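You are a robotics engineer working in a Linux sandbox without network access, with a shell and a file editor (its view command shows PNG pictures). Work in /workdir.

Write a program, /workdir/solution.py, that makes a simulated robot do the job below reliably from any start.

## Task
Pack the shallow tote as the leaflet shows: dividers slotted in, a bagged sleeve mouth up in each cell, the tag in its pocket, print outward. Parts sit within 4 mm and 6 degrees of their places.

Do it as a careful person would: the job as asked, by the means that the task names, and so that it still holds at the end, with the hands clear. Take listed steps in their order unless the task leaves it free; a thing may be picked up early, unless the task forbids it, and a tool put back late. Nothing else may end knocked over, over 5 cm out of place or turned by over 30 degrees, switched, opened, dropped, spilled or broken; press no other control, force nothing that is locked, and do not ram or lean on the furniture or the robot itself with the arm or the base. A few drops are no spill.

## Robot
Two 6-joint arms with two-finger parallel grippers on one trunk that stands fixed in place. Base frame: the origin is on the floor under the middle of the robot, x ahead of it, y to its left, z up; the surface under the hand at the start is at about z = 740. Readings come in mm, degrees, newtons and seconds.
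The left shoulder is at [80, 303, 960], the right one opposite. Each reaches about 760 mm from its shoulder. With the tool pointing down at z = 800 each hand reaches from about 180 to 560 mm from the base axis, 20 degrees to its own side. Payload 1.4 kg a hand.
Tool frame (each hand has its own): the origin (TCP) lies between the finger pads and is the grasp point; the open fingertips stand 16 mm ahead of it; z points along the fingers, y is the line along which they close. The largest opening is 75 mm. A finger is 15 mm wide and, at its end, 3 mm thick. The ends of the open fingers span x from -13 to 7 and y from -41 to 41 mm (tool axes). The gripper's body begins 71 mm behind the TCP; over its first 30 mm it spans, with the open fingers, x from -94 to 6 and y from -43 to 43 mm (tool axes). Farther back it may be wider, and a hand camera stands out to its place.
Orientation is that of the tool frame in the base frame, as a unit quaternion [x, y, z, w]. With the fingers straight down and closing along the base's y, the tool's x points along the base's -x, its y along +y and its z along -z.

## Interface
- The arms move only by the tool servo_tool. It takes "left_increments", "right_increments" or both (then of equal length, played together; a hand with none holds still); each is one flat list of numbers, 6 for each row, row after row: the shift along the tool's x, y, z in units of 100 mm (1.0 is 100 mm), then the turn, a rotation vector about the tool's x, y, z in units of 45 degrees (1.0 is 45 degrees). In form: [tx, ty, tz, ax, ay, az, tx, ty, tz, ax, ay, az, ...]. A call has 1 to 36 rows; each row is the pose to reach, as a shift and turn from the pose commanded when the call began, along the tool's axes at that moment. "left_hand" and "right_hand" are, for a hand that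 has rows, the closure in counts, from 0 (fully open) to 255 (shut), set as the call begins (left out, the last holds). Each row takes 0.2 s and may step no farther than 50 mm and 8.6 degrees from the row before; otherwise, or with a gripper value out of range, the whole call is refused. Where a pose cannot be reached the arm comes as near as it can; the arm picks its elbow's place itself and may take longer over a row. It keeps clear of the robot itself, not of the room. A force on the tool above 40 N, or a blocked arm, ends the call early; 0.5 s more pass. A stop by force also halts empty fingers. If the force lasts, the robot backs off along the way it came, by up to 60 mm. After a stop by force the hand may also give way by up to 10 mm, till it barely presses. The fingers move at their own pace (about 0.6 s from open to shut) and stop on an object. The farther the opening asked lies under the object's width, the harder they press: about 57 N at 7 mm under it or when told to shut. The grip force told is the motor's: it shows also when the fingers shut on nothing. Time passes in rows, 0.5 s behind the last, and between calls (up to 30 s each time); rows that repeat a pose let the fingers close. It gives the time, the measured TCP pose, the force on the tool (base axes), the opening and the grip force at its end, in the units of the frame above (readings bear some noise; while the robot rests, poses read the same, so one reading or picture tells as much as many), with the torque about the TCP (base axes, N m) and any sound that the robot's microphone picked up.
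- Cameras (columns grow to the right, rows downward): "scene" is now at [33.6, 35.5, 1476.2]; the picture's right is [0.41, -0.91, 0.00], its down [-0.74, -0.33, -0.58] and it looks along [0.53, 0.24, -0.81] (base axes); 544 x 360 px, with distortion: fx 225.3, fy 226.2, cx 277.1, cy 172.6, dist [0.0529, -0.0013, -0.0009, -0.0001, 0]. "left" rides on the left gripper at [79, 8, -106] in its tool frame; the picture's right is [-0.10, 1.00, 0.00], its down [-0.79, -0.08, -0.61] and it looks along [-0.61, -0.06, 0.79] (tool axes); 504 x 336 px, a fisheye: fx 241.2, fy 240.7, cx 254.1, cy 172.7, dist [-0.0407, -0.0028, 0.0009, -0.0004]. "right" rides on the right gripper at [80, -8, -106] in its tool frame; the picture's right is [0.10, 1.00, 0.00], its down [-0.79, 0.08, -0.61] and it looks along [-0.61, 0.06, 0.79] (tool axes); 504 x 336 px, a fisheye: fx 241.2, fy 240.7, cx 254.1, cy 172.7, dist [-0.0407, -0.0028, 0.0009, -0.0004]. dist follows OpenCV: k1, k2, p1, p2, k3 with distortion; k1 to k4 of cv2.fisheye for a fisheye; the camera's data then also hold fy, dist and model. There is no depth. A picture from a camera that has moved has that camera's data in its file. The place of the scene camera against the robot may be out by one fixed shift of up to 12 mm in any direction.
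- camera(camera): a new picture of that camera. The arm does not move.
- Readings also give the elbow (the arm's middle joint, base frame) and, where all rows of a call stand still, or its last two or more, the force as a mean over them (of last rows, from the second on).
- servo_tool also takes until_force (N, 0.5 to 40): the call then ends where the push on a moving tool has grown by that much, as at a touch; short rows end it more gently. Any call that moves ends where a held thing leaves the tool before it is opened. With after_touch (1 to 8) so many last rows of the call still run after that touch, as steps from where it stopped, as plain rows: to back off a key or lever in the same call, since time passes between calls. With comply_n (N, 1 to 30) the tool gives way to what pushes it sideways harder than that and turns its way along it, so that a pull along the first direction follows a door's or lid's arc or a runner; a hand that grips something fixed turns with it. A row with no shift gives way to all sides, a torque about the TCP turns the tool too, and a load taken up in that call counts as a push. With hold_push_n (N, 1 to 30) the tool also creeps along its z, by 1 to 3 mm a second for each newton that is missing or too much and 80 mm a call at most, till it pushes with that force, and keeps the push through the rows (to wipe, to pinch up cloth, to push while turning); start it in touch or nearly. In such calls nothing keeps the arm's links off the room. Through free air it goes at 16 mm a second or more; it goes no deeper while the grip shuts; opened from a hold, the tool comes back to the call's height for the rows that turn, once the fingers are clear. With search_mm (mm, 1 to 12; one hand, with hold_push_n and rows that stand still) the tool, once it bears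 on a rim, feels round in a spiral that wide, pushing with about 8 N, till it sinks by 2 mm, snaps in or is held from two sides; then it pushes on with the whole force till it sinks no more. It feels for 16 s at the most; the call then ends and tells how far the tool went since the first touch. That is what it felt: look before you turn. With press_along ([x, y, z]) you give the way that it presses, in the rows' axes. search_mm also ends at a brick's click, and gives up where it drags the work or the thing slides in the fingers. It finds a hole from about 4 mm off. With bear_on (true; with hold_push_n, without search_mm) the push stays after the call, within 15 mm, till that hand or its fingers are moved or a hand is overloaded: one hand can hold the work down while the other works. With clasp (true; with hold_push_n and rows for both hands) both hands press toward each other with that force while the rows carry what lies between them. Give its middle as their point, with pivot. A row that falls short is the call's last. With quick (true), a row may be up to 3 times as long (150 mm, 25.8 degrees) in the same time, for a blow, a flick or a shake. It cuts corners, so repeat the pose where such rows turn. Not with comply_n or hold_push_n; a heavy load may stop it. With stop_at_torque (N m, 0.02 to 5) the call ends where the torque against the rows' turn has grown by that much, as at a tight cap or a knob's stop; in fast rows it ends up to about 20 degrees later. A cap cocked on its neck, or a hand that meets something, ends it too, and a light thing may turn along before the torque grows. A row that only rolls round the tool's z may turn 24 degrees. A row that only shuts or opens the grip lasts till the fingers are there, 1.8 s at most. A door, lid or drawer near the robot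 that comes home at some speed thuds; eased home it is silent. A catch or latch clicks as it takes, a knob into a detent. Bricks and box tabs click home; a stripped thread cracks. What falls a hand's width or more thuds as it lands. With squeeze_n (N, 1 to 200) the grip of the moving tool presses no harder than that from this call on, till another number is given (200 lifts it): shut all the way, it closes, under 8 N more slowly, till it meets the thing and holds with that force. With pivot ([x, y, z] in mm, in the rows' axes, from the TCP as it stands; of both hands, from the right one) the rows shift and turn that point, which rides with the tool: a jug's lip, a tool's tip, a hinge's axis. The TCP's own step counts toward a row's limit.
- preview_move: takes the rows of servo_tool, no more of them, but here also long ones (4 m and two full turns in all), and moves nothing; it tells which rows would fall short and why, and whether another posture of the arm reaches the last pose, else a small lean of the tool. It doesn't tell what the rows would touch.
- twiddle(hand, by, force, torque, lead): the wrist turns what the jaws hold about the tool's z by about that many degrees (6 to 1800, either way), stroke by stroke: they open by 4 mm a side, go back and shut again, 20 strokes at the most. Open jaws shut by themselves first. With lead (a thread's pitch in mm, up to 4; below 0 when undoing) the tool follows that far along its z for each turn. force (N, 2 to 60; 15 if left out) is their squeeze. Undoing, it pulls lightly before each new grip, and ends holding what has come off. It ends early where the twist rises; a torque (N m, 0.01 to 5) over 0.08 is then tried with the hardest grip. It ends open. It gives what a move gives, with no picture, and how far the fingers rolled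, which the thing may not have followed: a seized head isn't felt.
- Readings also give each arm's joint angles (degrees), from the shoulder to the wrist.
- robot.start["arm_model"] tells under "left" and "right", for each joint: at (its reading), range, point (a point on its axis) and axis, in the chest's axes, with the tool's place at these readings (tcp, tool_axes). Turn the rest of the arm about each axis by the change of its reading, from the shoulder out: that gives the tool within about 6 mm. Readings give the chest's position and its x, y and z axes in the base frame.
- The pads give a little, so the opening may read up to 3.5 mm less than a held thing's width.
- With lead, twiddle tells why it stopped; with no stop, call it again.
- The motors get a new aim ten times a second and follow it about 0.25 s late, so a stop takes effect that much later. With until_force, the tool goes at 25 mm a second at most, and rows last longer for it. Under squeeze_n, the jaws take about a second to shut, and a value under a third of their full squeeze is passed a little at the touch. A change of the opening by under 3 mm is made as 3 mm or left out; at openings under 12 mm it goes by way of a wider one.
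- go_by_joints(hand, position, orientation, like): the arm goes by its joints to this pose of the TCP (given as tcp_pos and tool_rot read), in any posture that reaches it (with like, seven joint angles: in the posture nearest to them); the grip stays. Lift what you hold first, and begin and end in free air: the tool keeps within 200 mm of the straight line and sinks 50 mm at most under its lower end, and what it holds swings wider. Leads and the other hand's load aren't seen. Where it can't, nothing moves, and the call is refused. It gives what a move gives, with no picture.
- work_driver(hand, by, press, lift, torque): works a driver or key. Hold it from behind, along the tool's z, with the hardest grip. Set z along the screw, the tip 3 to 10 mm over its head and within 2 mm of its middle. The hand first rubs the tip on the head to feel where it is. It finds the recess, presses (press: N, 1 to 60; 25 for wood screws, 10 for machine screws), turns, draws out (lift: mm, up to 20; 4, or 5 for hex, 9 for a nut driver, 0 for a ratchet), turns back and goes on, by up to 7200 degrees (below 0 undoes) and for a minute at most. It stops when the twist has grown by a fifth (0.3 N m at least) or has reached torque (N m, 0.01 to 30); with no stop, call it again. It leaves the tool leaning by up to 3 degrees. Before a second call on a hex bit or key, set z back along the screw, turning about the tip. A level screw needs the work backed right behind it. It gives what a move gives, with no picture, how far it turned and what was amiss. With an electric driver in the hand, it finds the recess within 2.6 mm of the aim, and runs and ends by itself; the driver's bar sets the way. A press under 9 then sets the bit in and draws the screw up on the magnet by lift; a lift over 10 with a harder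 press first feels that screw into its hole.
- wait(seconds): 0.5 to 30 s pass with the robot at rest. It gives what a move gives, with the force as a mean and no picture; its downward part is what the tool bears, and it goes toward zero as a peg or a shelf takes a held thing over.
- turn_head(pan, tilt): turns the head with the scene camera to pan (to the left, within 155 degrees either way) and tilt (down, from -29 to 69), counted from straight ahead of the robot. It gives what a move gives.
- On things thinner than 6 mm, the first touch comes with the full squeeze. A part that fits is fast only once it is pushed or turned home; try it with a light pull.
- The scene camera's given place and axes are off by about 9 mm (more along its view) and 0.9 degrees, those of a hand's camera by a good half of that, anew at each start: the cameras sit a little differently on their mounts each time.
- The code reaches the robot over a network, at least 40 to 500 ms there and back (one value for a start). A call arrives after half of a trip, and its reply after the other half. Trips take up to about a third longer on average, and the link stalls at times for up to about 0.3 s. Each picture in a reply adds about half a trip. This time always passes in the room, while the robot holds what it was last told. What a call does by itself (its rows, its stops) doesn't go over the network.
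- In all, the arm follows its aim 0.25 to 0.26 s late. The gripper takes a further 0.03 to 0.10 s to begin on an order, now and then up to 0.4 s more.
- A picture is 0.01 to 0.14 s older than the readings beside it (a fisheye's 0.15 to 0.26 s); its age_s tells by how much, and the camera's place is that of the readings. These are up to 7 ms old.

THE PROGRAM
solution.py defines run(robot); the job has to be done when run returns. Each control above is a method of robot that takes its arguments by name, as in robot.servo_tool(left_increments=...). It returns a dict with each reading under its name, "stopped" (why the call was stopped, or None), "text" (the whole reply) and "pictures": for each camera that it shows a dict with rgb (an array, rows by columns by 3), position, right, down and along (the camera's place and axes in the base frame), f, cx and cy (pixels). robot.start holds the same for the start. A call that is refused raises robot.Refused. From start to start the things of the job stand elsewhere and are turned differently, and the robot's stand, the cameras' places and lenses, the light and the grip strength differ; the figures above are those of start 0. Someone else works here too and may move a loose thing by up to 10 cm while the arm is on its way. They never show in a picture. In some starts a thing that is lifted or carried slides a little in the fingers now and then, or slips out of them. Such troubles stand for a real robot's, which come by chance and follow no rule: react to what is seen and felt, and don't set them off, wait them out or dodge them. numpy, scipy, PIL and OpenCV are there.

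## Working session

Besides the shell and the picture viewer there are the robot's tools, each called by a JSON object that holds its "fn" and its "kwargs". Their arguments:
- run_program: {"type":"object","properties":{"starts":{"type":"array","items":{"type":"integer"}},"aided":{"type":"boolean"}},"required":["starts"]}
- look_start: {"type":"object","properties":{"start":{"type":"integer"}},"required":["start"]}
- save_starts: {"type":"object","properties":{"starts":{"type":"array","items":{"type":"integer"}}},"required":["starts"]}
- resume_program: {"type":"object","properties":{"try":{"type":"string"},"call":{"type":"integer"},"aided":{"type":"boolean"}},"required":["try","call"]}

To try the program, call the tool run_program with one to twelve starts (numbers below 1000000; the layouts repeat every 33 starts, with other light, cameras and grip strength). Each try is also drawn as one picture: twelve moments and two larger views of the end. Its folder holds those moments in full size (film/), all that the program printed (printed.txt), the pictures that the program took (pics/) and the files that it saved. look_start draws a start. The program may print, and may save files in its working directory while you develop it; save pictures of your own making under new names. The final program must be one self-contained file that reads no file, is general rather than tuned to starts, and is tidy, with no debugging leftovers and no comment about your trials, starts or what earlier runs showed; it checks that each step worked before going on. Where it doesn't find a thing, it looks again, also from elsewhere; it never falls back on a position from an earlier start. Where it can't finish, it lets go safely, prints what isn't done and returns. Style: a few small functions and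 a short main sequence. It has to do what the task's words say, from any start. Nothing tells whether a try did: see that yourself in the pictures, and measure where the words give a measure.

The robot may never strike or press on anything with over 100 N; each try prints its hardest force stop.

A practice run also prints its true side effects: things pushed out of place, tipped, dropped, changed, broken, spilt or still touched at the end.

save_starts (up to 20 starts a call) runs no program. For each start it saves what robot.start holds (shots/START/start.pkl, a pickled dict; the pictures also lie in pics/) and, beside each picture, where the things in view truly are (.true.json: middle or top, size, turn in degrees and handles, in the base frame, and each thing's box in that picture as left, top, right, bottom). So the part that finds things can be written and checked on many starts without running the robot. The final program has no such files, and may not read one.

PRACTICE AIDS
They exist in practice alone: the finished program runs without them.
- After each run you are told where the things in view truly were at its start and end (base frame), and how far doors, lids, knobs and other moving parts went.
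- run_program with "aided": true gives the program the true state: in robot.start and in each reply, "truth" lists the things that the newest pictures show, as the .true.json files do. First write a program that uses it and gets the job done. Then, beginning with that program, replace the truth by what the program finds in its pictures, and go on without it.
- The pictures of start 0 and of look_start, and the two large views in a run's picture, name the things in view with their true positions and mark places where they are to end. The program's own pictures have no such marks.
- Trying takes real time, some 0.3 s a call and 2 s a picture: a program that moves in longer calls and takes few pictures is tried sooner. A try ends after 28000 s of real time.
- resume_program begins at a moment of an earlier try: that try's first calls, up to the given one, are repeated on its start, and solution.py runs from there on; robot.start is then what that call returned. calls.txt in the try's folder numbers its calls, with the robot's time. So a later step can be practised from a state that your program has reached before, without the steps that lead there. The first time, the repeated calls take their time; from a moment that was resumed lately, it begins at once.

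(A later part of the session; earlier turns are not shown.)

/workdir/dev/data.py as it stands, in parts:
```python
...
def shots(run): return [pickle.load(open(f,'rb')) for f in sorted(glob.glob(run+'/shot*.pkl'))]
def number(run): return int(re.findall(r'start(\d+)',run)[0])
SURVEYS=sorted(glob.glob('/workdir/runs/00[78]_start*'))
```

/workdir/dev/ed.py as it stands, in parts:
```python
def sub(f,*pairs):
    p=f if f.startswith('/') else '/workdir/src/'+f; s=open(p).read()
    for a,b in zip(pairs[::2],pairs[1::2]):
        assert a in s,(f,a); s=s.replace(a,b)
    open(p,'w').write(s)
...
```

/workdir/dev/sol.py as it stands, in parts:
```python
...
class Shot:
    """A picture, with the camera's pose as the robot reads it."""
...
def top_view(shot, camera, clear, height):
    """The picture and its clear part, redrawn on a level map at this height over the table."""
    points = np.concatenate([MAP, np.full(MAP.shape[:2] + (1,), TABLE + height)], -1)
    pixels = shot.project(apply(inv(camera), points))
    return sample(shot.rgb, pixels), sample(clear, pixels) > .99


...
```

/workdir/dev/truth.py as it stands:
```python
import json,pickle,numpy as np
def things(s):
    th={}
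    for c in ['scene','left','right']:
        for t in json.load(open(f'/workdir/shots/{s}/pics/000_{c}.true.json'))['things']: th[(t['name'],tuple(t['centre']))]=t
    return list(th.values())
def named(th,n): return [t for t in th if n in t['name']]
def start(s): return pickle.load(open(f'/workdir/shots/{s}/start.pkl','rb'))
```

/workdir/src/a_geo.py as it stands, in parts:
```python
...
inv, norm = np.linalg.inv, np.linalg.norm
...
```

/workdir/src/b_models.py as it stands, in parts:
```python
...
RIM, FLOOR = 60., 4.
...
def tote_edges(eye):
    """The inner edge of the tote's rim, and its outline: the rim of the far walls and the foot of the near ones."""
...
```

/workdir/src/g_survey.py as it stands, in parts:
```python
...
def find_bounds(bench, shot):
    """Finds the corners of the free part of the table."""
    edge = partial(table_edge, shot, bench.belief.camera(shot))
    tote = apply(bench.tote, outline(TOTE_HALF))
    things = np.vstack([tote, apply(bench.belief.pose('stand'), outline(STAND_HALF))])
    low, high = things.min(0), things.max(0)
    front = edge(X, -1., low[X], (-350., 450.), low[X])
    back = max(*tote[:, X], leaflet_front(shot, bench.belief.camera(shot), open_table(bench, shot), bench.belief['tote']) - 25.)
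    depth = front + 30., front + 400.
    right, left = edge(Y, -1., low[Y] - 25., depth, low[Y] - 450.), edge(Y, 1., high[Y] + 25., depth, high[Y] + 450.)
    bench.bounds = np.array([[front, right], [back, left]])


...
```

```bash
cd /workdir; cat dev/log.py dev/build.py dev/ed.py; echo ------; cat dev/t_tote.py; echo -----; cat /tmp/t.py; echo ----; cat dev/simplan.py; ls dev runs shots | head -120
```

```text
import pickle as _pk, time as _tm, sys as _sys
np.set_printoptions(precision=2, suppress=True, linewidth=220, formatter=dict(float=lambda v: '%g' % (round(v, 2) + 0.)))
_logf = open('log.txt', 'w')
_N = dict(shot=0, fit=0, calls=0, t0=_tm.time(), clock=0.)
def log(*a):
    print('[%d t%.0f]' % (_N['calls'], _N['clock']), *a, file=_logf, flush=True)
class _Proxy:
    def __init__(s, robot): s._r = robot; s.start = robot.start; s.Refused = robot.Refused; s.truth = robot.start.get('truth')
    def __getattr__(s, name):
        f = getattr(s._r, name)
        def call(**k):
            _N['calls'] += 1
            r = f(**k)
            _N['clock'] = r.get('clock', _N['clock'])
            if name == 'camera':
                _N['shot'] += 1; _N['last'] = r.get('truth')
                r['pictures'][k['camera']]['n'] = _N['calls']
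                _pk.dump((k['camera'], r['pictures'][k['camera']], r.get('truth')), open('shot%03d.pkl' % _N['calls'], 'wb'))
            elif r.get('stopped') or 'hear' in r.get('text', '').lower() or 'sound' in r.get('text', '').lower():
                log('REPLY', name, r.get('stopped'), '|', r['text'][:30].replace('\n', ' '), {k: v for k, v in r.items() if 'sound' in k or 'hear' in k})
            return r
        return call
_fit_edges = fit_edges
def fit_edges(shot, model, pose, prior):
    fit = _fit_edges(shot, model, pose, prior)
    _N['lastfit'] = (fit, pose, prior, model)
    return fit
_observe = Belief.observe
def _obs(self, shot, name, model, *a, **k):
    ok = _observe(self, shot, name, model, *a, **k)
    fit, pose, prior, model = _N['lastfit']
    n = shot.picture.get('n', 0); _N['fit'] += 1
    extra = self[name].round(1) if name in ('tote', 'stand') else ''
    b = _N.get('bench')
    if name == 'part' and b and b.todo:
        rel = inv(self.pose('tote')) @ self.pose('part'); part, seat = b.todo[0]
        seats = seat @ turn(Z, part.turns); e = untwist(inv(seats) @ rel); e = e[abs(e[:, 5]).argmin()]
        extra = 'seat %s' % e.round(1) if norm(e[:2]) < 40 else 'at %s' % self.pose('part')[:3, 3].round(1)
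    tr = _N.get('last') or []
    if name == 'part' and b and tr:
        P = self.pose('part') @ shift(z=-b.tracked.size[Z] / 2); c = P[:3, 3]
        t = min(tr, key=lambda t: norm(t['centre'] - c) + 1e3 * (b.tracked.name.split()[0] not in t['name']))
        to = [q for q in tr if 'blue tote' in q['name']]
        d = c - t['centre']
        if to and not isinstance(extra, str): pass
        if to and extra.startswith('seat'):
            d = d - ((self.pose('tote') @ shift(0, -4, 30))[:3, 3] - to[0]['centre']); d = P[:3, :3].T @ d
        extra += ' err %s tilt %s/%.0f' % (d.round(0), t['tilt'], np.degrees(np.arccos(min(1, P[2, 2]))))
    log('f%d' % _N['fit'], shot.camera[0], name, 'ok' if ok else 'FAIL', fit.found, '%.2f/%.2f' % (fit.share, fit.even_share), fit.offset.round(1), 'm%.1f' % np.sqrt(fit.offset @ inv(prior) @ fit.offset), extra)
    final = pose @ twist(fit.offset)
    _pk.dump(dict(n=n, name=name, ok=ok, pose=pose, prior=prior, fit=tuple(fit), edges=model.edges(inv(final)[:3, 3]), clear=np.packbits(shot.clear > .5), camera=self.camera(shot),
                  joints=dict(self.joints), mean=self.mean.copy(), feature=model.feature.__name__, tote=self.pose('tote'), done=len(b.placed) if b else 0, held=bool(b and b.holder)), open('fit%03d.pkl' % _N['fit'], 'wb'))
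    return ok
Belief.observe = _obs
_binit = Bench.__init__
def _bi(self, robot):
    _binit(self, robot); _N['bench'] = self
Bench.__init__ = _bi
def _traced(name):
    f = globals()[name]
    def g(*a, **k):
        log('==', name, 'step', len(_N['bench'].placed))
        try: return f(*a, **k)
        except Trouble as t:
            log('!!', name, t)
            if not getattr(t, 'told', 0): t.told = 1; print('t%.0f' % _N['clock'], 'step', len(_N['bench'].placed), name, t)
            raise
    globals()[name] = g
for _n in 'take_flat insert_flat slot_in slide_into_pocket take_sleeve set_in_cell drag_tote recover set_down plan_drag find_stray survey check_seated'.split():
    if _n in globals(): _traced(_n)
_follow = Arm.follow
def _fol(self, poses, free=True):
    try:
        _follow(self, poses, free)
    finally:
        e = self.tool[:3, 3] - poses[-1][:3, 3]
        log('mv', self.hand[0], len(poses), poses[-1][:3, 3].round(0), 'miss', e.round(1), untwist(inv(poses[-1]) @ self.tool)[3:].round(1), 'room %.0f' % room(self.hand, np.array(poses)).min(), 'w', self.opening, '' if free else 'c')
Arm.follow = _fol
_grip = Arm.set_opening
def _gr(self, *a, **k):
    r = _grip(self, *a, **k); log('grip', self.hand, float(a[0]), self.opening); return r
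Arm.set_opening = _gr
def _score(robot):
    if robot.truth is None: return
    tr = robot.camera(camera='scene')['truth']; g = lambda n: [t for t in tr if n in t['name']]
    to = g('blue tote')
    if not to: return
    T = on_table([*to[0]['centre'][:2], to[0]['yaw']]) @ shift(0, 4.); out = []
    for part, seat in STEPS:
        c = (T @ seat @ shift(z=-part.size[Z] / 2)); ts = g(part.name)
        t = min(ts, key=lambda t: norm(t['centre'] - c[:3, 3])) if ts else None
        out.append('%.1f%s' % (norm(t['centre'] - c[:3, 3]), '/%d' % t['tilt'] if t['tilt'] else '') if t else '?')
    print('errors', ' '.join(out))
_pe = pocket_evidence
def pocket_evidence(shot, pose):
    e = _pe(shot, pose); log('pocket', shot.camera, round(float(e))); return e
if 'run' in globals():
    _run = run
    def run(robot):
        try:
            _p = _Proxy(robot); _run(_p); _score(_p)
        finally:
            print('calls', _N['calls'], 'shots', _N['shot'], 'clock', _N['clock'], 'real %.0f' % (_tm.time() - _N['t0']))
"""usage: build.py [extra dev files...]  -> /workdir/solution.py and /workdir/dev/sol.py (importable, no extras)"""
import sys,glob
body=''.join(open(f).read() for f in sorted(glob.glob('/workdir/src/[a-z]_*.py')))
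open('/workdir/dev/sol.py','w').write(body)
if sys.argv[1:]!=['-']:
    open('/workdir/solution.py','w').write(body+''.join('\n\n'+open('/workdir/dev/'+f).read() for f in sys.argv[1:]))
def sub(f,*pairs):
    p=f if f.startswith('/') else '/workdir/src/'+f; s=open(p).read()
    for a,b in zip(pairs[::2],pairs[1::2]):
        assert a in s,(f,a); s=s.replace(a,b)
    open(p,'w').write(s)
def between(f,a,b,new):
    p=f if f.startswith('/') else '/workdir/src/'+f; s=open(p).read(); i=s.index(a); j=s.index(b,i+1) if b else len(s)
    open(p,'w').write(s[:i]+new+s[j:])
------
"""wide-prior tote fits on stored hand pictures: right / rejected / wrongly accepted"""
import sys,pickle,glob,time; sys.path.insert(0,'/workdir/dev')
import sol; from sol import *
import fits
np.set_printoptions(precision=1,suppress=True,linewidth=200)
cases=[]
for run in sorted(glob.glob('/workdir/runs/0*')):
    seen=set()
    for p in sorted(glob.glob(run+'/fit*.pkl')):
        f=pickle.load(open(p,'rb'))
        if f['name']!='tote' or not f['n'] or f['n'] in seen: continue
        k=int(p[-7:-4])
        try: f,sh,_=fits.load(run,k)
        except Exception: continue
        if sh.camera=='scene' or not f['ok']: continue
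        seen.add(f['n']); cases.append((run[-11:],k,f,sh))
rng=np.random.default_rng(0); idx=rng.permutation(len(cases))[:int(sys.argv[1])]
print(len(cases))
res=[]; t0=time.time()
for i in idx:
    run,k,f,sh=cases[i]; true=f['pose']@twist(f['fit'][0])
    ref=fit_edges(sh,TOTE_MODEL,true,np.diag([1,1,1,.2,.2,.2])**2)
    if ref.share<.75: continue
    # camera-frame errors: 11 mm and 2.3 degrees about the camera, 7 mm of the tote itself
    J=slope(lambda v: untwist(inv(true)@twist(v)@true),np.zeros(6))[1]
    prior=J@np.diag([10,10,10,2.3,2.3,2.3])**2@J.T+np.diag([7,7,.1,.02,.02,1])**2
    for r in range(4):
        if r==2: prior=J@np.diag([3,3,3,.8,.8,.8])**2@J.T+np.diag([8,8,.1,.02,.02,3])**2
        e=np.linalg.cholesky(prior)@rng.normal(size=6)*.9
        if r>=2: e=e*.4+np.eye(6)[r-2]*rng.choice([-21,21])
        start=true@inv(twist(e)); fit=fit_edges(sh,TOTE_MODEL,start,prior); got=start@twist(fit.offset)
        ok=fit.found>=15 and fit.share>=.5 and fit.even_share>=.3 and fit.surprise<3.8
        d=untwist(inv(got)@true); m=np.sqrt(d@inv(fit.spread+ref.spread)@d)
        good=m<4
        res.append(('right' if ok and good else 'wrong' if ok else 'rejected')+str(r//2))
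        if res[-1][:5]!='right' and len(sys.argv)>2: print(run,k,res[-1],fit.found,ref.found,'%.2f/%.2f'%(fit.share,fit.even_share),d,'m%.0f'%m)
print({k:res.count(k) for k in sorted(set(res))},'%.0fs'%(time.time()-t0))
-----
import sys; sys.path.insert(0,'/workdir/dev')
from sol import *
from data import *
import simplan,truth
np.set_printoptions(precision=0,suppress=True,linewidth=200)
cs=[(number(r),[s for s in shots(r) if s[0]=='scene'][0][1]) for r in SURVEYS]+[(s,None) for s in range(33)]
for s,pic in cs:
    b=simplan.make(s); old=b.bounds
    class R:
        def camera(self,camera): return dict(pictures=dict(scene=pic or truth.start(s)['pictures']['scene']))
    if pic:
        for h in HANDS: b.belief.moved(h,rest_pose(h))
    b.robot=R(); sh=b.look('scene'); ok=find_tote(b,sh); ok2=find_stand(b,sh); find_bounds(b,sh); true=np.array(b.loose)[:,:2,3]; b.loose=[]; find_sleeves(b,sh)
    got=np.array(b.loose)[:,:2,3]; d=norm(true[:,None]-got,axis=-1).min(1)
    print(s,'S' if pic else '-',int(ok),int(ok2),b.bounds.ravel(),'w',b.bounds[1,1]-b.bounds[0,1],'front',old[0,0],'sleeve y',true[:,1].min(),true[:,1].max(),'missed',(d>35).sum(),end=' | ' if s%2 else '\n')
----
"""Offline walk through the planner. usage: simplan.py first last [perturb seed]"""
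import sys,time; sys.path.insert(0,'/workdir/dev')
import sol; from sol import *
import truth; from data import L
np.set_printoptions(precision=0,suppress=True,linewidth=200)
import pickle; BACKS=pickle.load(open("/workdir/dev/backs.pkl","rb"))
class R: pass
def make(s,rng=None):
    r=R(); r.start=truth.start(s); b=Bench(r); l=L[s]
    b.belief.reset('tote',l['tote'],[1,1,1]); b.belief.reset('stand',l['stand'],[1,1,1]); b.loose=[upright_sleeve(p) for p in l['sleeves']]
    c=apply(b.tote,outline(TOTE_HALF))[:,0]; near=min(c.min(),apply(b.belief.pose('stand'),outline(STAND_HALF))[:,0].min(),min(p[0,3] for p in b.loose)-24)
    b.sleeves_hand='left' if l['stand'][1]<l['tote'][1] else 'right'; ys=[p[1,3] for p in b.loose]+list(apply(b.belief.pose('stand'),outline(STAND_HALF))[:,1]); mid=(min(ys)+max(ys))/2
    b.bounds=np.array([[max([f for f in (140,185,232,280,330) if f<near+4]),mid-560],[max(c.max(),BACKS[s]-25),mid+560]])
    if rng is not None:
        for _ in range(200):
            t=np.array(l['tote'])+rng.uniform(-1,1,3)*[70,70,12]; T=on_table(t)
            if standing_room(b,T).min()>-12 and gap_to(T,TOTE_HALF,np.array(b.loose)[:,:2,3]).min()>30: b.belief.reset('tote',t,[1,1,1]); break
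    return b
def park(b,spot,totes):
    for pick in table_picks(b,spot):
        place=parking_place(b,pick,totes)
        if place:
            b.loose=[p for p in b.loose if p is not spot]+[place.sleeve]; return f'P{pick.hand[0]}{np.degrees(np.arccos(-pick.grasp[0,0])):.0f}'
    raise Trouble('no parking')
def walk(b,rng):
    out=[]
    when=rng.integers(0,26) if sys.argv[3:] else -1
    while b.todo:
        if len(b.placed)==when:
            for _ in range(200):
                t=b.belief['tote']+rng.uniform(-1,1,3)*[70,70,12]; T=on_table(t)
                if standing_room(b,T).min()>-12 and (not b.loose or gap_to(T,TOTE_HALF,np.array(b.loose)[:,:2,3]).min()>30): b.belief.reset('tote',t,[1,1,1]); out.append('!'); break
        for k in range(12):
            if in_reach(b,0,b.tote[None],ENOUGH_ROOM)[0]: break
            d=plan_drag(b); hit=sleeves_in_the_way(b,d.whole_path).any(0)
            if hit.any(): out.append(park(b,b.loose[hit.argmax()],d.whole_path))
            else:
                e=d.totes[-1]; t=np.r_[e[:2,3],angle_of(*e[:2,0])]; old=b.belief['tote']; b.belief.reset('tote',t+rng.normal(size=3)*[3,3,1.5],[1,1,1])
                out.append(f'D{d.hand[0]}{len(d.totes)}({t[0]-old[0]:.0f},{t[1]-old[1]:.0f},{wrap(t[2]-old[2]):.0f})')
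        else: raise Trouble('drag loop '+' '.join(out))
        if b.todo[0].part is SLEEVE:
            p=direct_pick(b)
            if not p:
                out.append('R'+park(b,next_sleeves(b)[0],b.tote[None])); p=direct_pick(b)
                if not p: raise Trouble('no pick '+' '.join(out))
            b.loose=[q for q in b.loose if q is not p.sleeve]; out.append('s' if p.hand=='left' else 'S')
        else: out.append('f' if ranked_ways(b)[0].hand=='right' else 'F')
        st=b.todo.pop(0); b.placed.append(st); b.in_stand=[p for p in b.in_stand if p is not st.part]
    return ' '.join(out)
if __name__=='__main__':
    for s in range(int(sys.argv[1]),int(sys.argv[2])):
        rng=np.random.default_rng(s+100*int((sys.argv[3:] or [0])[0])); t0=time.time(); b=make(s,rng if sys.argv[3:] else None)
        try: o=walk(b,rng)
        except Trouble as t: o=f'FAIL at {len(b.placed)}: {t} tote {b.belief["tote"]} loose {[p[:2,3].round().tolist() for p in b.loose]}'
        print(s,o,'%.0fs'%(time.time()-t0),flush=True)
dev:
backs.pkl
base0.py
base1.py
build.py
data.py
ed.py
fit0.py
fits.py
hist.py
kin.py
layouts.pkl
log.py
mont.py
probe.py
score.py
simplan.py
sleeveset.py
sol.py
t_pocket.py
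t_sleeve.py
t_survey.py
t_tote.py
truth.py
viz.py

runs:
003_start9
004_start9
005_start20
006_start20
007_start0
008_start12
008_start14
008_start19
008_start2
008_start22
008_start23
008_start27
008_start32
008_start4
008_start8
009_start1
010_start0
010_start14
010_start2
010_start9
011_start9
012_start9
013_start0
013_start2
013_start9
014_start2
015_start2
016_start0
016_start2
016_start9
017_start9

shots:
0
1
10
11
12
13
14
15
16
17
18
19
2
20
21
22
23
24
25
26
27
28
29
3
30
31
32
4
5
6
7
8
9
```

```bash
cd /workdir; cat dev/data.py dev/fits.py; python dev/build.py -; cat > /tmp/v.py <<'E'
import sys; sys.path.insert(0,'/workdir/dev')
from sol import *
from data import *
import simplan
ims=[]
for r in SURVEYS:
    s=number(r)
    if s not in (23,9,2,0): continue
    pic=[q for q in shots(r) if q[0]=='scene'][0][1]
    sh=Shot('scene',pic); rgb,cl=top_view(sh,sh.told,sh.clear,0.)
    ims.append(rgb[::-1,::-1].astype(np.uint8))
im=np.vstack([np.hstack(ims[:2]),np.hstack(ims[2:4])]); cv2.imwrite('/tmp/a.png',im[...,::-1]); print(len(ims),[number(r) for r in SURVEYS])
E
python /tmp/v.py
```

```text
import pickle,glob,re,numpy as np
L=pickle.load(open('/workdir/dev/layouts.pkl','rb'))
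def shots(run): return [pickle.load(open(f,'rb')) for f in sorted(glob.glob(run+'/shot*.pkl'))]
def number(run): return int(re.findall(r'start(\d+)',run)[0])
SURVEYS=sorted(glob.glob('/workdir/runs/00[78]_start*'))
"""usage: fits.py run cols scale[:crop] fit numbers... -> /tmp/a.png (fits on the same picture are joined with +)"""
import sys,pickle,glob; sys.path.insert(0,'/workdir/dev')
import sol,cv2,numpy as np
from sol import *
from mont import mont
def load(run,k):
    f=pickle.load(open(f'{run}/fit{k:03d}.pkl','rb'))
    if f['n']: cam,pic,tr=pickle.load(open(f"{run}/shot{f['n']:03d}.pkl",'rb'))
    else:
        import json; cam=f['name']; pic=json.load(open(f'{run}/pics/000_{cam}.json')); pic['rgb']=cv2.imread(f'{run}/pics/000_{cam}.png')[...,::-1]; tr=None
    sh=Shot(cam,pic); sh.clear=np.unpackbits(f['clear'])[:sh.clear.size].reshape(sh.clear.shape).astype(np.float32)
    return f,sh,tr
def draw(run,ks,scale,crop=0):
    im=None
    for k in ks:
        f,sh,_=load(run,k)
        if im is None: im=cv2.resize((sh.rgb[...,::-1]*(.7+.3*sh.clear[...,None])).astype(np.uint8),None,fx=scale,fy=scale,interpolation=cv2.INTER_CUBIC)
        px=(sh.project(apply(f['pose']@twist(f['fit'][0]),f['edges'][:,:3]))+.5)*scale-.5
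        for u,v in px:
            if 0<=u<im.shape[1]-1 and 0<=v<im.shape[0]-1: cv2.circle(im,(int(round(u)),int(round(v))),1 if scale>=2 else 0,(0,0,255) if f['ok'] else (255,0,255),-1)
    if crop:
        u,v=np.clip(np.median(px,0),0,im.shape[1::-1]).astype(int); im=cv2.copyMakeBorder(im,crop,crop,crop,crop,0)[v:v+2*crop,u:u+2*crop].copy()
    return im
def find(run): return run if '/' in run else glob.glob(f'/workdir/runs/*{run}')[-1]
if __name__=='__main__':
    run=find(sys.argv[1]); sc,*crop=sys.argv[3].split(':')
    mont([draw(run,[int(k) for k in a.split('+')],float(sc),int(crop[0]) if crop else 0) for a in sys.argv[4:]],int(sys.argv[2]),'/tmp/a.png',1,sys.argv[4:])Traceback (most recent call last):
  File "/tmp/v.py", line 12, in <module>
    im=np.vstack([np.hstack(ims[:2]),np.hstack(ims[2:4])]); cv2.imwrite('/tmp/a.png',im[...,::-1]); print(len(ims),[number(r) for r in SURVEYS])
    return _nx.concatenate(arrs, 0, dtype=dtype, casting=casting)
           ~~~~~~~~~~~~~~~^^^^^^^^^^^^^^^^^^^^^^^^^^^^^^^^^^^^^^^
ValueError: all the input array dimensions except for the concatenation axis must match exactly, but along dimension 1, the array at index 0 has size 1440 and the array at index 1 has size 720
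```

View /tmp/a.png

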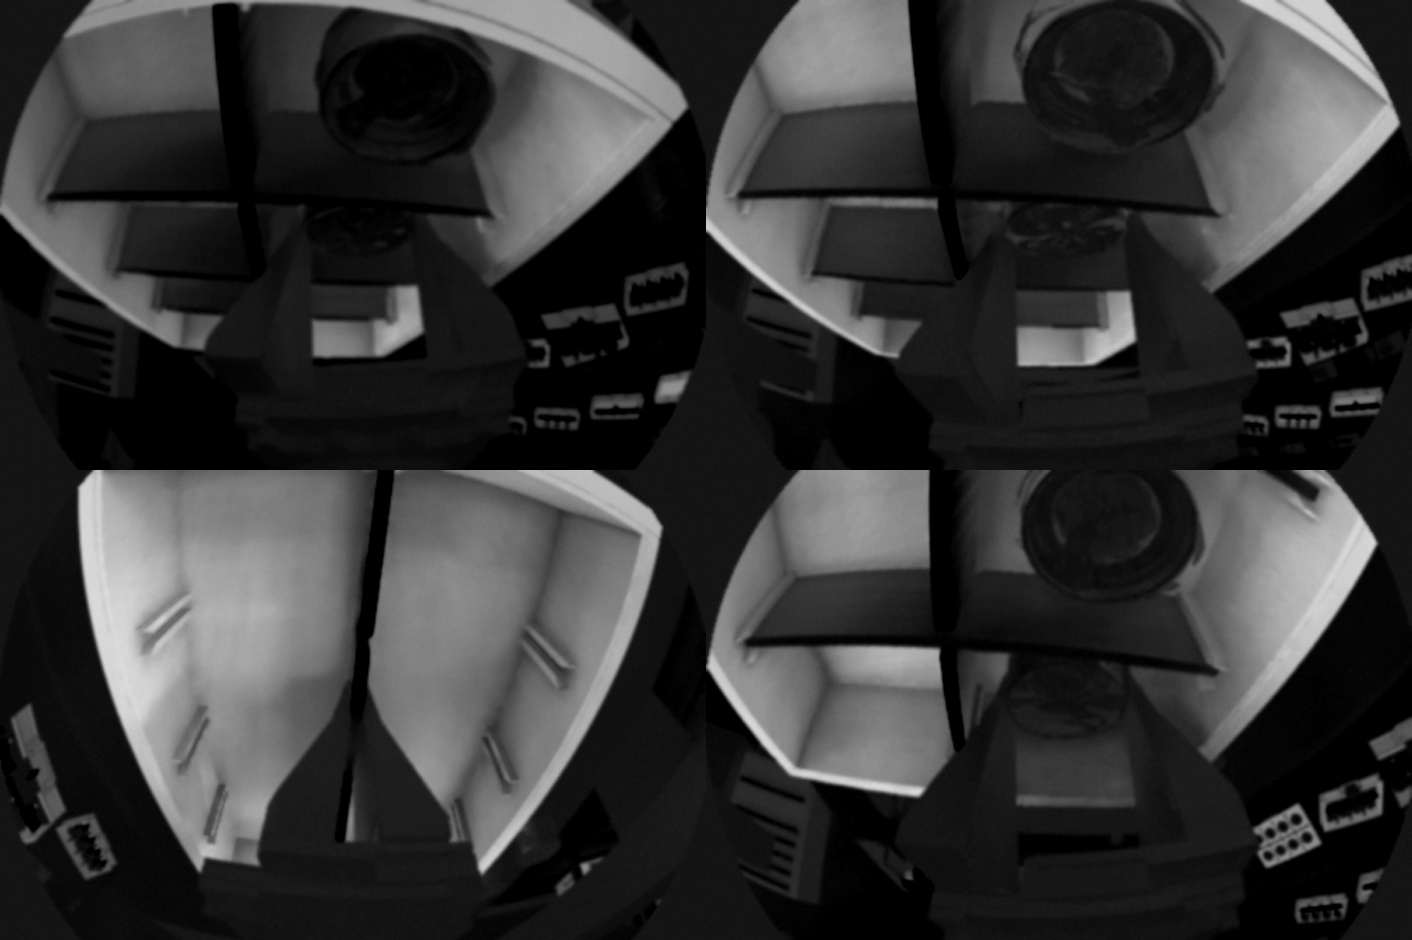

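```bash
cd /workdir; sed -i 's/(23,9,2,0)/(23,14,2,0)/' /tmp/v.py; python /tmp/v.py
```

```text
4 [0, 12, 14, 19, 2, 22, 23, 27, 32, 4, 8]
```

View /tmp/a.png

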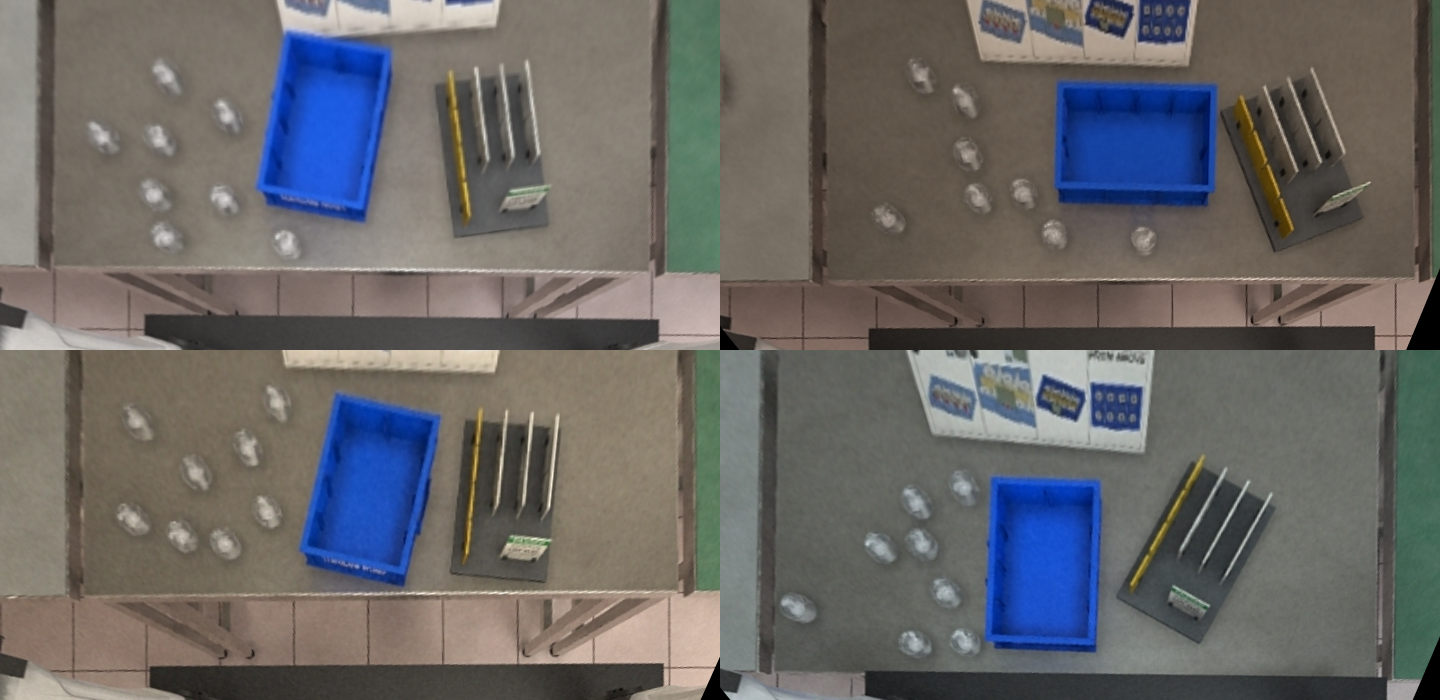

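```bash
cd /workdir; python - <<'E'
import sys; sys.path.insert(0,'dev')
from ed import *
sub('g_survey.py','low[Y] - 25., depth','low[Y] - 60., depth','high[Y] + 25., depth','high[Y] + 60., depth')
E
python dev/build.py -; sed -i 's/+\[(s,None) for s in range(33)\]//' /tmp/t.py; python /tmp/t.py; echo; python dev/t_tote.py 200 v | tail -100
```

```text
0 S 1 1 [ 288. -502.  733.  696.] w 1198.0 front 280.0 sleeve y 224.0 586.0 missed 0
12 S 1 1 [ 232. -464.  641.  746.] w 1210.0 front 232.0 sleeve y 306.0 661.0 missed 0
14 S 1 1 [ 268. -600.  673.  606.] w 1206.0 front 330.0 sleeve y -47.0 461.0 missed 0
19 S 1 1 [ 168. -504.  579.  696.] w 1200.0 front 185.0 sleeve y 129.0 600.0 missed 0 | 2 S 1 1 [ 346. -552.  751.  646.] w 1198.0 front 330.0 sleeve y 246.0 533.0 missed 0
22 S 1 1 [ 270. -518.  681.  678.] w 1196.0 front 232.0 sleeve y 166.0 528.0 missed 0
23 S 1 1 [ 182. -516.  587.  690.] w 1206.0 front 185.0 sleeve y 307.0 636.0 missed 0 | 27 S 1 1 [ 288. -548.  659.  650.] w 1198.0 front 280.0 sleeve y 277.0 588.0 missed 0 | 32 S 1 1 [ 336. -542.  733.  662.] w 1204.0 front 330.0 sleeve y 181.0 554.0 missed 0
4 S 1 1 [ 172. -472.  581.  736.] w 1208.0 front 185.0 sleeve y 120.0 579.0 missed 0
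8 S 1 1 [ 184. -508.  589.  690.] w 1198.0 front 185.0 sleeve y 60.0 605.0 missed 0

773
/010_start0 24 rejected1 133 154 0.70/0.00 [21.7 -0.1 -0.2  0.  -0.1 -0. ] m3
/009_start1 8 rejected1 94 103 0.70/0.00 [20.3  0.1 -0.3  0.1 -0.1 -0. ] m3
/016_start0 243 wrong1 134 162 0.85/0.76 [ 3.3 -3.8  2.9  0.5 -0.3 -0.4] m6
/016_start9 10 rejected1 110 132 0.57/0.09 [21.1  0.  -0.2 -0.2 -0.   0. ] m34
/016_start0 10 rejected0 99 164 0.46/0.22 [ 3.7 -0.9  0.7 -0.2  0.2  0.3] m1
/010_start0 48 wrong0 170 203 0.98/0.98 [-0.3 -2.2 -1.9 -0.6  0.1  0.2] m4
/010_start0 48 wrong0 170 203 0.98/0.98 [-0.3 -2.  -1.6 -0.5  0.2  0.1] m5
/010_start0 48 rejected1 109 203 0.73/0.00 [-24.5  -1.5  -1.1  -0.1  -0.1   0.2] m5
/010_start0 48 wrong1 204 203 0.98/0.98 [ 0.1 -1.  -0.4  0.1  0.1  0.1] m5
/010_start2 60 rejected0 44 108 0.33/0.30 [-49.1  10.9  22.6   0.4   4.7  -0.8] m71
/016_start9 151 wrong1 123 139 0.88/0.88 [-22.6   0.   -0.2  -0.5  -0.    0. ] m4
/016_start9 464 wrong0 70 73 0.70/0.40 [  9.9 -15.1  13.2  -3.2  -1.2  -2. ] m47
/016_start9 389 rejected1 130 208 0.63/0.02 [21.5 -0.   0.1  0.2 -0.1  0.1] m23
010_start14 131 wrong1 158 162 0.85/0.58 [ 5.   0.1 -0.3 -0.2  0.1 -0. ] m9
/009_start1 55 wrong0 186 187 0.89/0.78 [-0.1  1.1 -0.2 -0.  -0.1 -0.1] m4
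/009_start1 55 wrong0 186 187 0.89/0.78 [-0.1  1.1 -0.2 -0.1 -0.1 -0.1] m4
/009_start1 55 wrong1 187 187 0.89/0.78 [ 0.2  0.9 -0.  -0.1  0.1 -0. ] m4
/009_start1 55 wrong1 187 187 0.89/0.78 [ 0.1  1.  -0.1 -0.1  0.  -0. ] m4
/016_start2 20 rejected0 89 98 0.64/0.00 [-3.4  0.4  0.  -0.1  0.   0.1] m2
/016_start2 20 rejected0 87 98 0.61/0.00 [-14.    0.1  -0.   -0.    0.    0. ] m3
/016_start2 20 rejected1 87 98 0.62/0.00 [-14.6   0.3   0.   -0.1   0.    0.1] m3
/016_start2 20 wrong1 95 98 0.74/0.72 [ 1.1 -1.2 -0.1  0.5  0.   0.1] m7
/016_start9 72 wrong1 121 138 0.88/0.88 [-21.6   0.1  -0.2  -0.1   0.   -0. ] m4
010_start14 195 wrong0 132 135 0.86/0.78 [ 8.7  3.8 -3.2  0.4  0.9  1.1] m4
/016_start9 267 rejected1 113 136 0.64/0.00 [20.8  0.  -0.2 -0.3 -0.1  0. ] m3
/009_start1 59 wrong0 182 182 0.89/0.76 [ 0.1  1.1 -0.1 -0.1  0.  -0. ] m5
/009_start1 59 wrong0 182 182 0.89/0.76 [ 0.2  1.   0.  -0.1  0.1  0. ] m5
/009_start1 59 wrong1 182 182 0.89/0.76 [ 0.3  1.   0.  -0.1  0.1 -0. ] m5
/009_start1 59 wrong1 182 182 0.89/0.76 [ 0.1  1.  -0.  -0.1  0.  -0. ] m5
/010_start9 97 rejected1 95 112 0.84/0.19 [21.6 -0.2 -0.2  0.1  0.1 -0.1] m13
/016_start9 234 rejected1 76 91 0.56/0.02 [18.5  0.3 -0.2 -0.4 -0.1 -0. ] m25
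/016_start9 234 wrong1 81 91 0.83/0.83 [-4.1  0.3 -0.2 -0.2 -0.1 -0.1] m7
/016_start9 450 wrong0 119 114 0.85/0.74 [ 0.1  0.2  1.6 -0.1 -1.1  0.1] m4
/016_start9 450 wrong1 128 114 0.93/0.87 [-0.   0.4  0.9  0.4 -0.9  0.2] m4
/016_start9 450 wrong1 126 114 0.90/0.82 [-0.   0.3  1.1  0.1 -0.9  0.1] m4
/010_start9 37 wrong0 177 177 0.98/0.94 [ 0.3 -0.7 -0.   0.1  0.1 -0.1] m5
/010_start9 37 wrong1 170 177 0.94/0.87 [-1.5 -4.5 -0.2  0.1 -0.5 -0. ] m26
/010_start9 37 wrong1 170 177 0.94/0.87 [-1.  -4.5 -0.2  0.1 -0.3 -0.1] m26
/016_start9 232 rejected1 122 140 0.70/0.00 [20.8  0.  -0.2 -0.3 -0.1  0. ] m3
010_start14 189 wrong0 140 121 0.97/0.97 [ 7.   3.5 -1.5 -0.3  0.5  0.5] m8
010_start14 189 wrong0 123 121 0.81/0.79 [-1.7  1.4  0.4 -0.9 -0.4 -0.9] m6
010_start14 189 wrong1 138 121 0.96/0.95 [ 6.1  3.6 -1.6 -0.2  0.3  0.3] m8
010_start14 189 wrong1 124 121 0.83/0.75 [-0.1 -3.7  2.1  0.1  0.7  1. ] m6
/010_start0 71 wrong0 225 223 1.00/0.99 [ 0.8 -3.5 -1.2  0.2  0.   0. ] m11
/010_start0 71 wrong0 224 223 0.99/0.97 [ 0.7 -3.4 -1.1  0.2 -0.   0.1] m11
/010_start0 71 wrong1 224 223 0.99/0.97 [ 0.6 -3.3 -1.1  0.2 -0.   0.1] m11
/010_start0 71 wrong1 225 223 1.00/0.99 [ 0.7 -3.4 -1.2  0.1  0.   0. ] m11
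/009_start1 19 rejected1 73 81 0.60/0.00 [21.3  0.3 -0.1 -0.4  0.  -0. ] m4
/016_start9 285 rejected0 43 89 0.42/0.42 [-11.2  -7.1  -8.   -0.8  -4.3   4.1] m5
/016_start9 114 rejected1 114 129 0.58/0.10 [22.2  0.1 -0.2  0.3 -0.  -0. ] m37
/016_start9 81 rejected1 110 132 0.57/0.11 [22.7  0.1 -0.2 -0.  -0.  -0. ] m39
/016_start0 234 wrong0 50 82 0.68/0.36 [13.7 -3.4 -4.7 -0.8 -0.6 -3.4] m7
/016_start9 53 rejected1 95 126 0.66/0.00 [26.6  0.1 -0.1 -0.2  0.1 -0. ] m3
/016_start0 47 rejected1 117 149 0.73/0.27 [-4.7 -0.1  0.9  0.3 -0.5 -0.1] m1
/010_start9 18 rejected0 74 81 0.59/0.00 [-14.5  -0.6  -0.4   0.4   0.2  -0.1] m3
/010_start9 18 wrong1 74 81 0.83/0.83 [19.5 -0.5 -0.4  0.2  0.1 -0.1] m4
/016_start0 222 wrong0 51 79 0.65/0.65 [-15.9   3.6  -3.4   1.2   2.8   4.7] m6
010_start14 135 wrong0 128 139 0.85/0.49 [ 5.2  1.3  0.1 -0.4 -0.   0.1] m30
010_start14 135 wrong0 138 139 0.88/0.62 [ 1.7  0.7  0.1 -0.2  0.  -0. ] m11
010_start14 135 rejected1 114 139 0.70/0.15 [-22.3   0.8   0.1  -0.2  -0.1   0.1] m73
010_start14 135 wrong1 135 139 0.87/0.59 [ 1.7  1.1  0.1 -0.3 -0.   0. ] m11
/010_start0 49 rejected1 146 188 0.78/0.00 [-21.1  -0.    0.    0.    0.1  -0. ] m3
/016_start9 299 rejected1 93 118 0.51/0.03 [20.9  0.2 -0.1 -0.6  0.  -0. ] m29
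/016_start0 205 rejected0 94 100 0.78/0.00 [13.2 -0.   0.1 -0.4  0.1  0. ] m2
/016_start0 205 rejected0 101 100 0.86/0.11 [-13.6   0.   -0.4   0.2   0.1   0. ] m11
/016_start0 205 rejected1 91 100 0.73/0.00 [18.1  0.1 -0.4  0.2  0.1  0. ] m2
/016_start9 343 wrong0 202 202 0.80/0.60 [ 0.1 -1.5  0.1 -0.1 -0.   0.1] m5
/016_start9 343 wrong0 201 202 0.79/0.60 [-0.2 -1.4 -0.1 -0.1 -0.2  0. ] m5
/016_start9 343 wrong1 201 202 0.79/0.60 [-0.3 -1.3 -0.3 -0.1 -0.4 -0. ] m5
/016_start9 343 wrong1 202 202 0.80/0.60 [-0.1 -1.4 -0.  -0.1 -0.1  0. ] m5
/010_start9 106 wrong0 95 107 0.74/0.61 [-13.9   6.5   7.1   1.1  -1.2   1.4] m9
/016_start0 203 wrong0 82 79 0.87/0.87 [-17.    0.4   0.1  -0.4   0.1   0.1] m16
/016_start0 203 wrong1 81 79 0.89/0.89 [-15.5   0.3   0.   -0.2   0.1   0. ] m14
010_start14 17 rejected0 96 113 0.64/0.00 [-5.7 -1.6 -0.1  0.5 -0.  -0. ] m2
010_start14 17 rejected1 92 113 0.53/0.00 [-24.6  -1.   -0.1   0.3  -0.    0. ] m3
010_start14 125 wrong0 142 156 0.70/0.64 [-0.8 -2.2  0.5  0.6  0.3  0.4] m4
/016_start9 260 wrong1 111 130 0.80/0.80 [-25.9   0.   -0.2  -0.5   0.   -0. ] m5
/016_start0 244 wrong0 136 162 0.82/0.73 [11.6 -7.6  7.1 -0.3  0.6  0.6] m4
/016_start0 244 wrong0 134 162 0.85/0.76 [ 2.6 -4.2  3.2  0.6 -0.7 -0.8] m6
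/010_start0 89 rejected1 29 69 0.36/0.00 [-0.5 28.8  1.2  0.2 -0.6 -1.2] m4
/016_start0 28 rejected1 113 135 0.75/0.00 [-21.5   0.3  -0.2  -0.3   0.   -0. ] m4
/016_start9 226 rejected1 121 141 0.62/0.09 [20.5  0.1 -0.3  0.  -0.1 -0. ] m32
{'rejected0': 9, 'rejected1': 23, 'right0': 286, 'right1': 272, 'wrong0': 25, 'wrong1': 25} 30s
```

```bash
cd /workdir; python - <<'E'
import sys; sys.path.insert(0,'dev')
from ed import *
sub('/workdir/dev/t_tote.py',"good=m<4\n","good=m<6 or norm(d[:3])<3\n","cases=[]\n","""cases=[]
import os
if os.environ.get('OLD'):
    def te(eye):
        e=tote_edges(eye); return e[~((e[:,2]==RIM)&(abs(e[:,0])<=138.01)&(abs(e[:,1])<=88.01))]
    TOTE_MODEL=TOTE_MODEL._replace(edges=te)
""")
E
(OLD=1 python dev/t_tote.py 400 > /tmp/o1 &  python dev/t_tote.py 400 v > /tmp/o2; wait); cat /tmp/o1; grep wrong /tmp/o2
```

```text
/016_start9 464 wrong0 70 73 0.70/0.40 [  9.9 -15.1  13.2  -3.2  -1.2  -2. ] m47
010_start14 131 wrong1 158 162 0.85/0.58 [ 5.   0.1 -0.3 -0.2  0.1 -0. ] m9
/016_start9 234 wrong1 81 91 0.83/0.83 [-4.1  0.3 -0.2 -0.2 -0.1 -0.1] m7
/010_start9 37 wrong1 170 177 0.94/0.87 [-1.5 -4.5 -0.2  0.1 -0.5 -0. ] m26
/010_start9 37 wrong1 170 177 0.94/0.87 [-1.  -4.5 -0.2  0.1 -0.3 -0.1] m26
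010_start14 189 wrong0 140 121 0.97/0.97 [ 7.   3.5 -1.5 -0.3  0.5  0.5] m8
010_start14 189 wrong1 138 121 0.96/0.95 [ 6.1  3.6 -1.6 -0.2  0.3  0.3] m8
/010_start0 71 wrong0 225 223 1.00/0.99 [ 0.8 -3.5 -1.2  0.2  0.   0. ] m11
/010_start0 71 wrong0 224 223 0.99/0.97 [ 0.7 -3.4 -1.1  0.2 -0.   0.1] m11
/010_start0 71 wrong1 224 223 0.99/0.97 [ 0.6 -3.3 -1.1  0.2 -0.   0.1] m11
/010_start0 71 wrong1 225 223 1.00/0.99 [ 0.7 -3.4 -1.2  0.1  0.   0. ] m11
/016_start0 234 wrong0 50 82 0.68/0.36 [13.7 -3.4 -4.7 -0.8 -0.6 -3.4] m7
/016_start0 222 wrong0 51 79 0.65/0.65 [-15.9   3.6  -3.4   1.2   2.8   4.7] m6
010_start14 135 wrong0 128 139 0.85/0.49 [ 5.2  1.3  0.1 -0.4 -0.   0.1] m30
/010_start9 106 wrong0 95 107 0.74/0.61 [-13.9   6.5   7.1   1.1  -1.2   1.4] m9
/016_start0 203 wrong0 82 79 0.87/0.87 [-17.    0.4   0.1  -0.4   0.1   0.1] m16
/016_start0 203 wrong1 81 79 0.89/0.89 [-15.5   0.3   0.   -0.2   0.1   0. ] m14
010_start14 201 wrong1 147 131 0.96/0.94 [ 4.4  4.4 -2.4 -0.4 -0.1 -0.1] m6
/016_start9 419 wrong0 57 83 0.73/0.73 [-14.1  13.8   9.8   1.8   0.2  -0.1] m32
/016_start9 419 wrong1 81 83 0.88/0.88 [ 6.2 -0.3  0.4  0.5  0.1  0.1] m9
/010_start9 105 wrong0 69 76 0.95/0.94 [ 5.8 -3.6 -3.2 -1.2  0.1 -0.1] m21
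/016_start0 214 wrong0 106 123 0.80/0.74 [-7.4 -5.5  5.6  0.1  0.   0. ] m6
010_start14 133 wrong0 117 144 0.78/0.40 [ 5.5  0.1  0.2  0.1  0.1 -0.4] m19
/016_start9 329 wrong1 160 196 0.79/0.47 [ 1.   3.9 -0.3 -0.2  0.7 -0. ] m14
010_start14 174 wrong0 151 133 0.99/0.98 [ 8.5  5.4 -3.6 -0.1  0.3  0.4] m8
010_start14 203 wrong0 141 120 0.98/0.97 [ 6.6  3.7 -1.7 -0.2  0.3  0.4] m7
010_start14 203 wrong0 140 120 0.97/0.97 [ 6.5  3.7 -1.7 -0.3  0.3  0.4] m7
010_start14 203 wrong1 140 120 0.97/0.95 [ 7.4  3.8 -1.8 -0.2  0.4  0.5] m7
010_start14 167 wrong0 157 137 0.98/0.97 [ 9.8  6.  -4.3 -0.2  0.5  0.5] m9
010_start14 167 wrong1 157 137 0.98/0.97 [10.   6.1 -4.4 -0.2  0.6  0.5] m9
010_start14 167 wrong1 157 137 0.98/0.97 [ 8.8  5.9 -4.1 -0.3  0.3  0.3] m9
/010_start2 122 wrong0 54 79 0.55/0.51 [ 12.9 -11.6   5.7  -0.7  -0.4  -1. ] m26
/010_start2 122 wrong1 74 79 0.76/0.69 [12.3 -5.1  2.3 -0.3  0.4  0.9] m14
/016_start0 216 wrong0 79 78 0.87/0.87 [-32.1   0.3  -0.2   0.1   0.1   0.2] m12
/016_start9 368 wrong1 150 193 0.72/0.36 [ 0.1  3.8 -0.4 -0.1  0.2 -0.1] m13
/016_start9 438 wrong1 64 81 0.73/0.40 [-8.4  3.9  2.2  0.1 -0.1  0.3] m8
/010_start0 26 wrong0 96 99 0.79/0.79 [-4.3 -1.   0.1  0.3 -0.  -0.1] m21
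010_start14 182 wrong1 140 136 0.92/0.89 [10.7  5.6 -4.2  0.1  1.   1.1] m9
010_start14 182 wrong1 142 136 0.91/0.87 [ 6.7  4.5 -3.1 -0.3  0.2  0.2] m7
/016_start9 219 wrong0 81 92 0.87/0.87 [-30.    0.2  -0.2  -0.3   0.   -0. ] m7
/016_start0 238 wrong0 64 80 0.74/0.46 [-10.4  -6.2   4.5  -0.1   0.7  -0.5] m9
/010_start0 98 wrong1 72 86 0.69/0.61 [-0.6 -3.  -0.5  0.2  0.2 -1.1] m10
010_start14 88 wrong0 141 155 0.71/0.58 [-1.   3.2  0.7 -0.5  0.4 -0.5] m7
/016_start0 193 wrong0 105 125 0.60/0.60 [-1.7 -9.9 10.4 -0.2  0.2  0.1] m22
{'rejected0': 23, 'rejected1': 51, 'right0': 617, 'right1': 593, 'wrong0': 24, 'wrong1': 20} 57s
```

```bash
cd /workdir; sed -i 's/good=m<6 or norm(d\[:3\])<3/good=m<6 or norm(d[:3])<3 or fit.found>=ref.found+4/' dev/t_tote.py; OLD=1 python dev/t_tote.py 400 2>&1 | tail -3; python dev/t_tote.py 400 2>&1 | tail -1
```

```text
773
{'rejected0': 3, 'rejected1': 21, 'right0': 779, 'right1': 759, 'wrong0': 6, 'wrong1': 8} 46s
{'rejected0': 23, 'rejected1': 51, 'right0': 622, 'right1': 600, 'wrong0': 19, 'wrong1': 13} 54s
```

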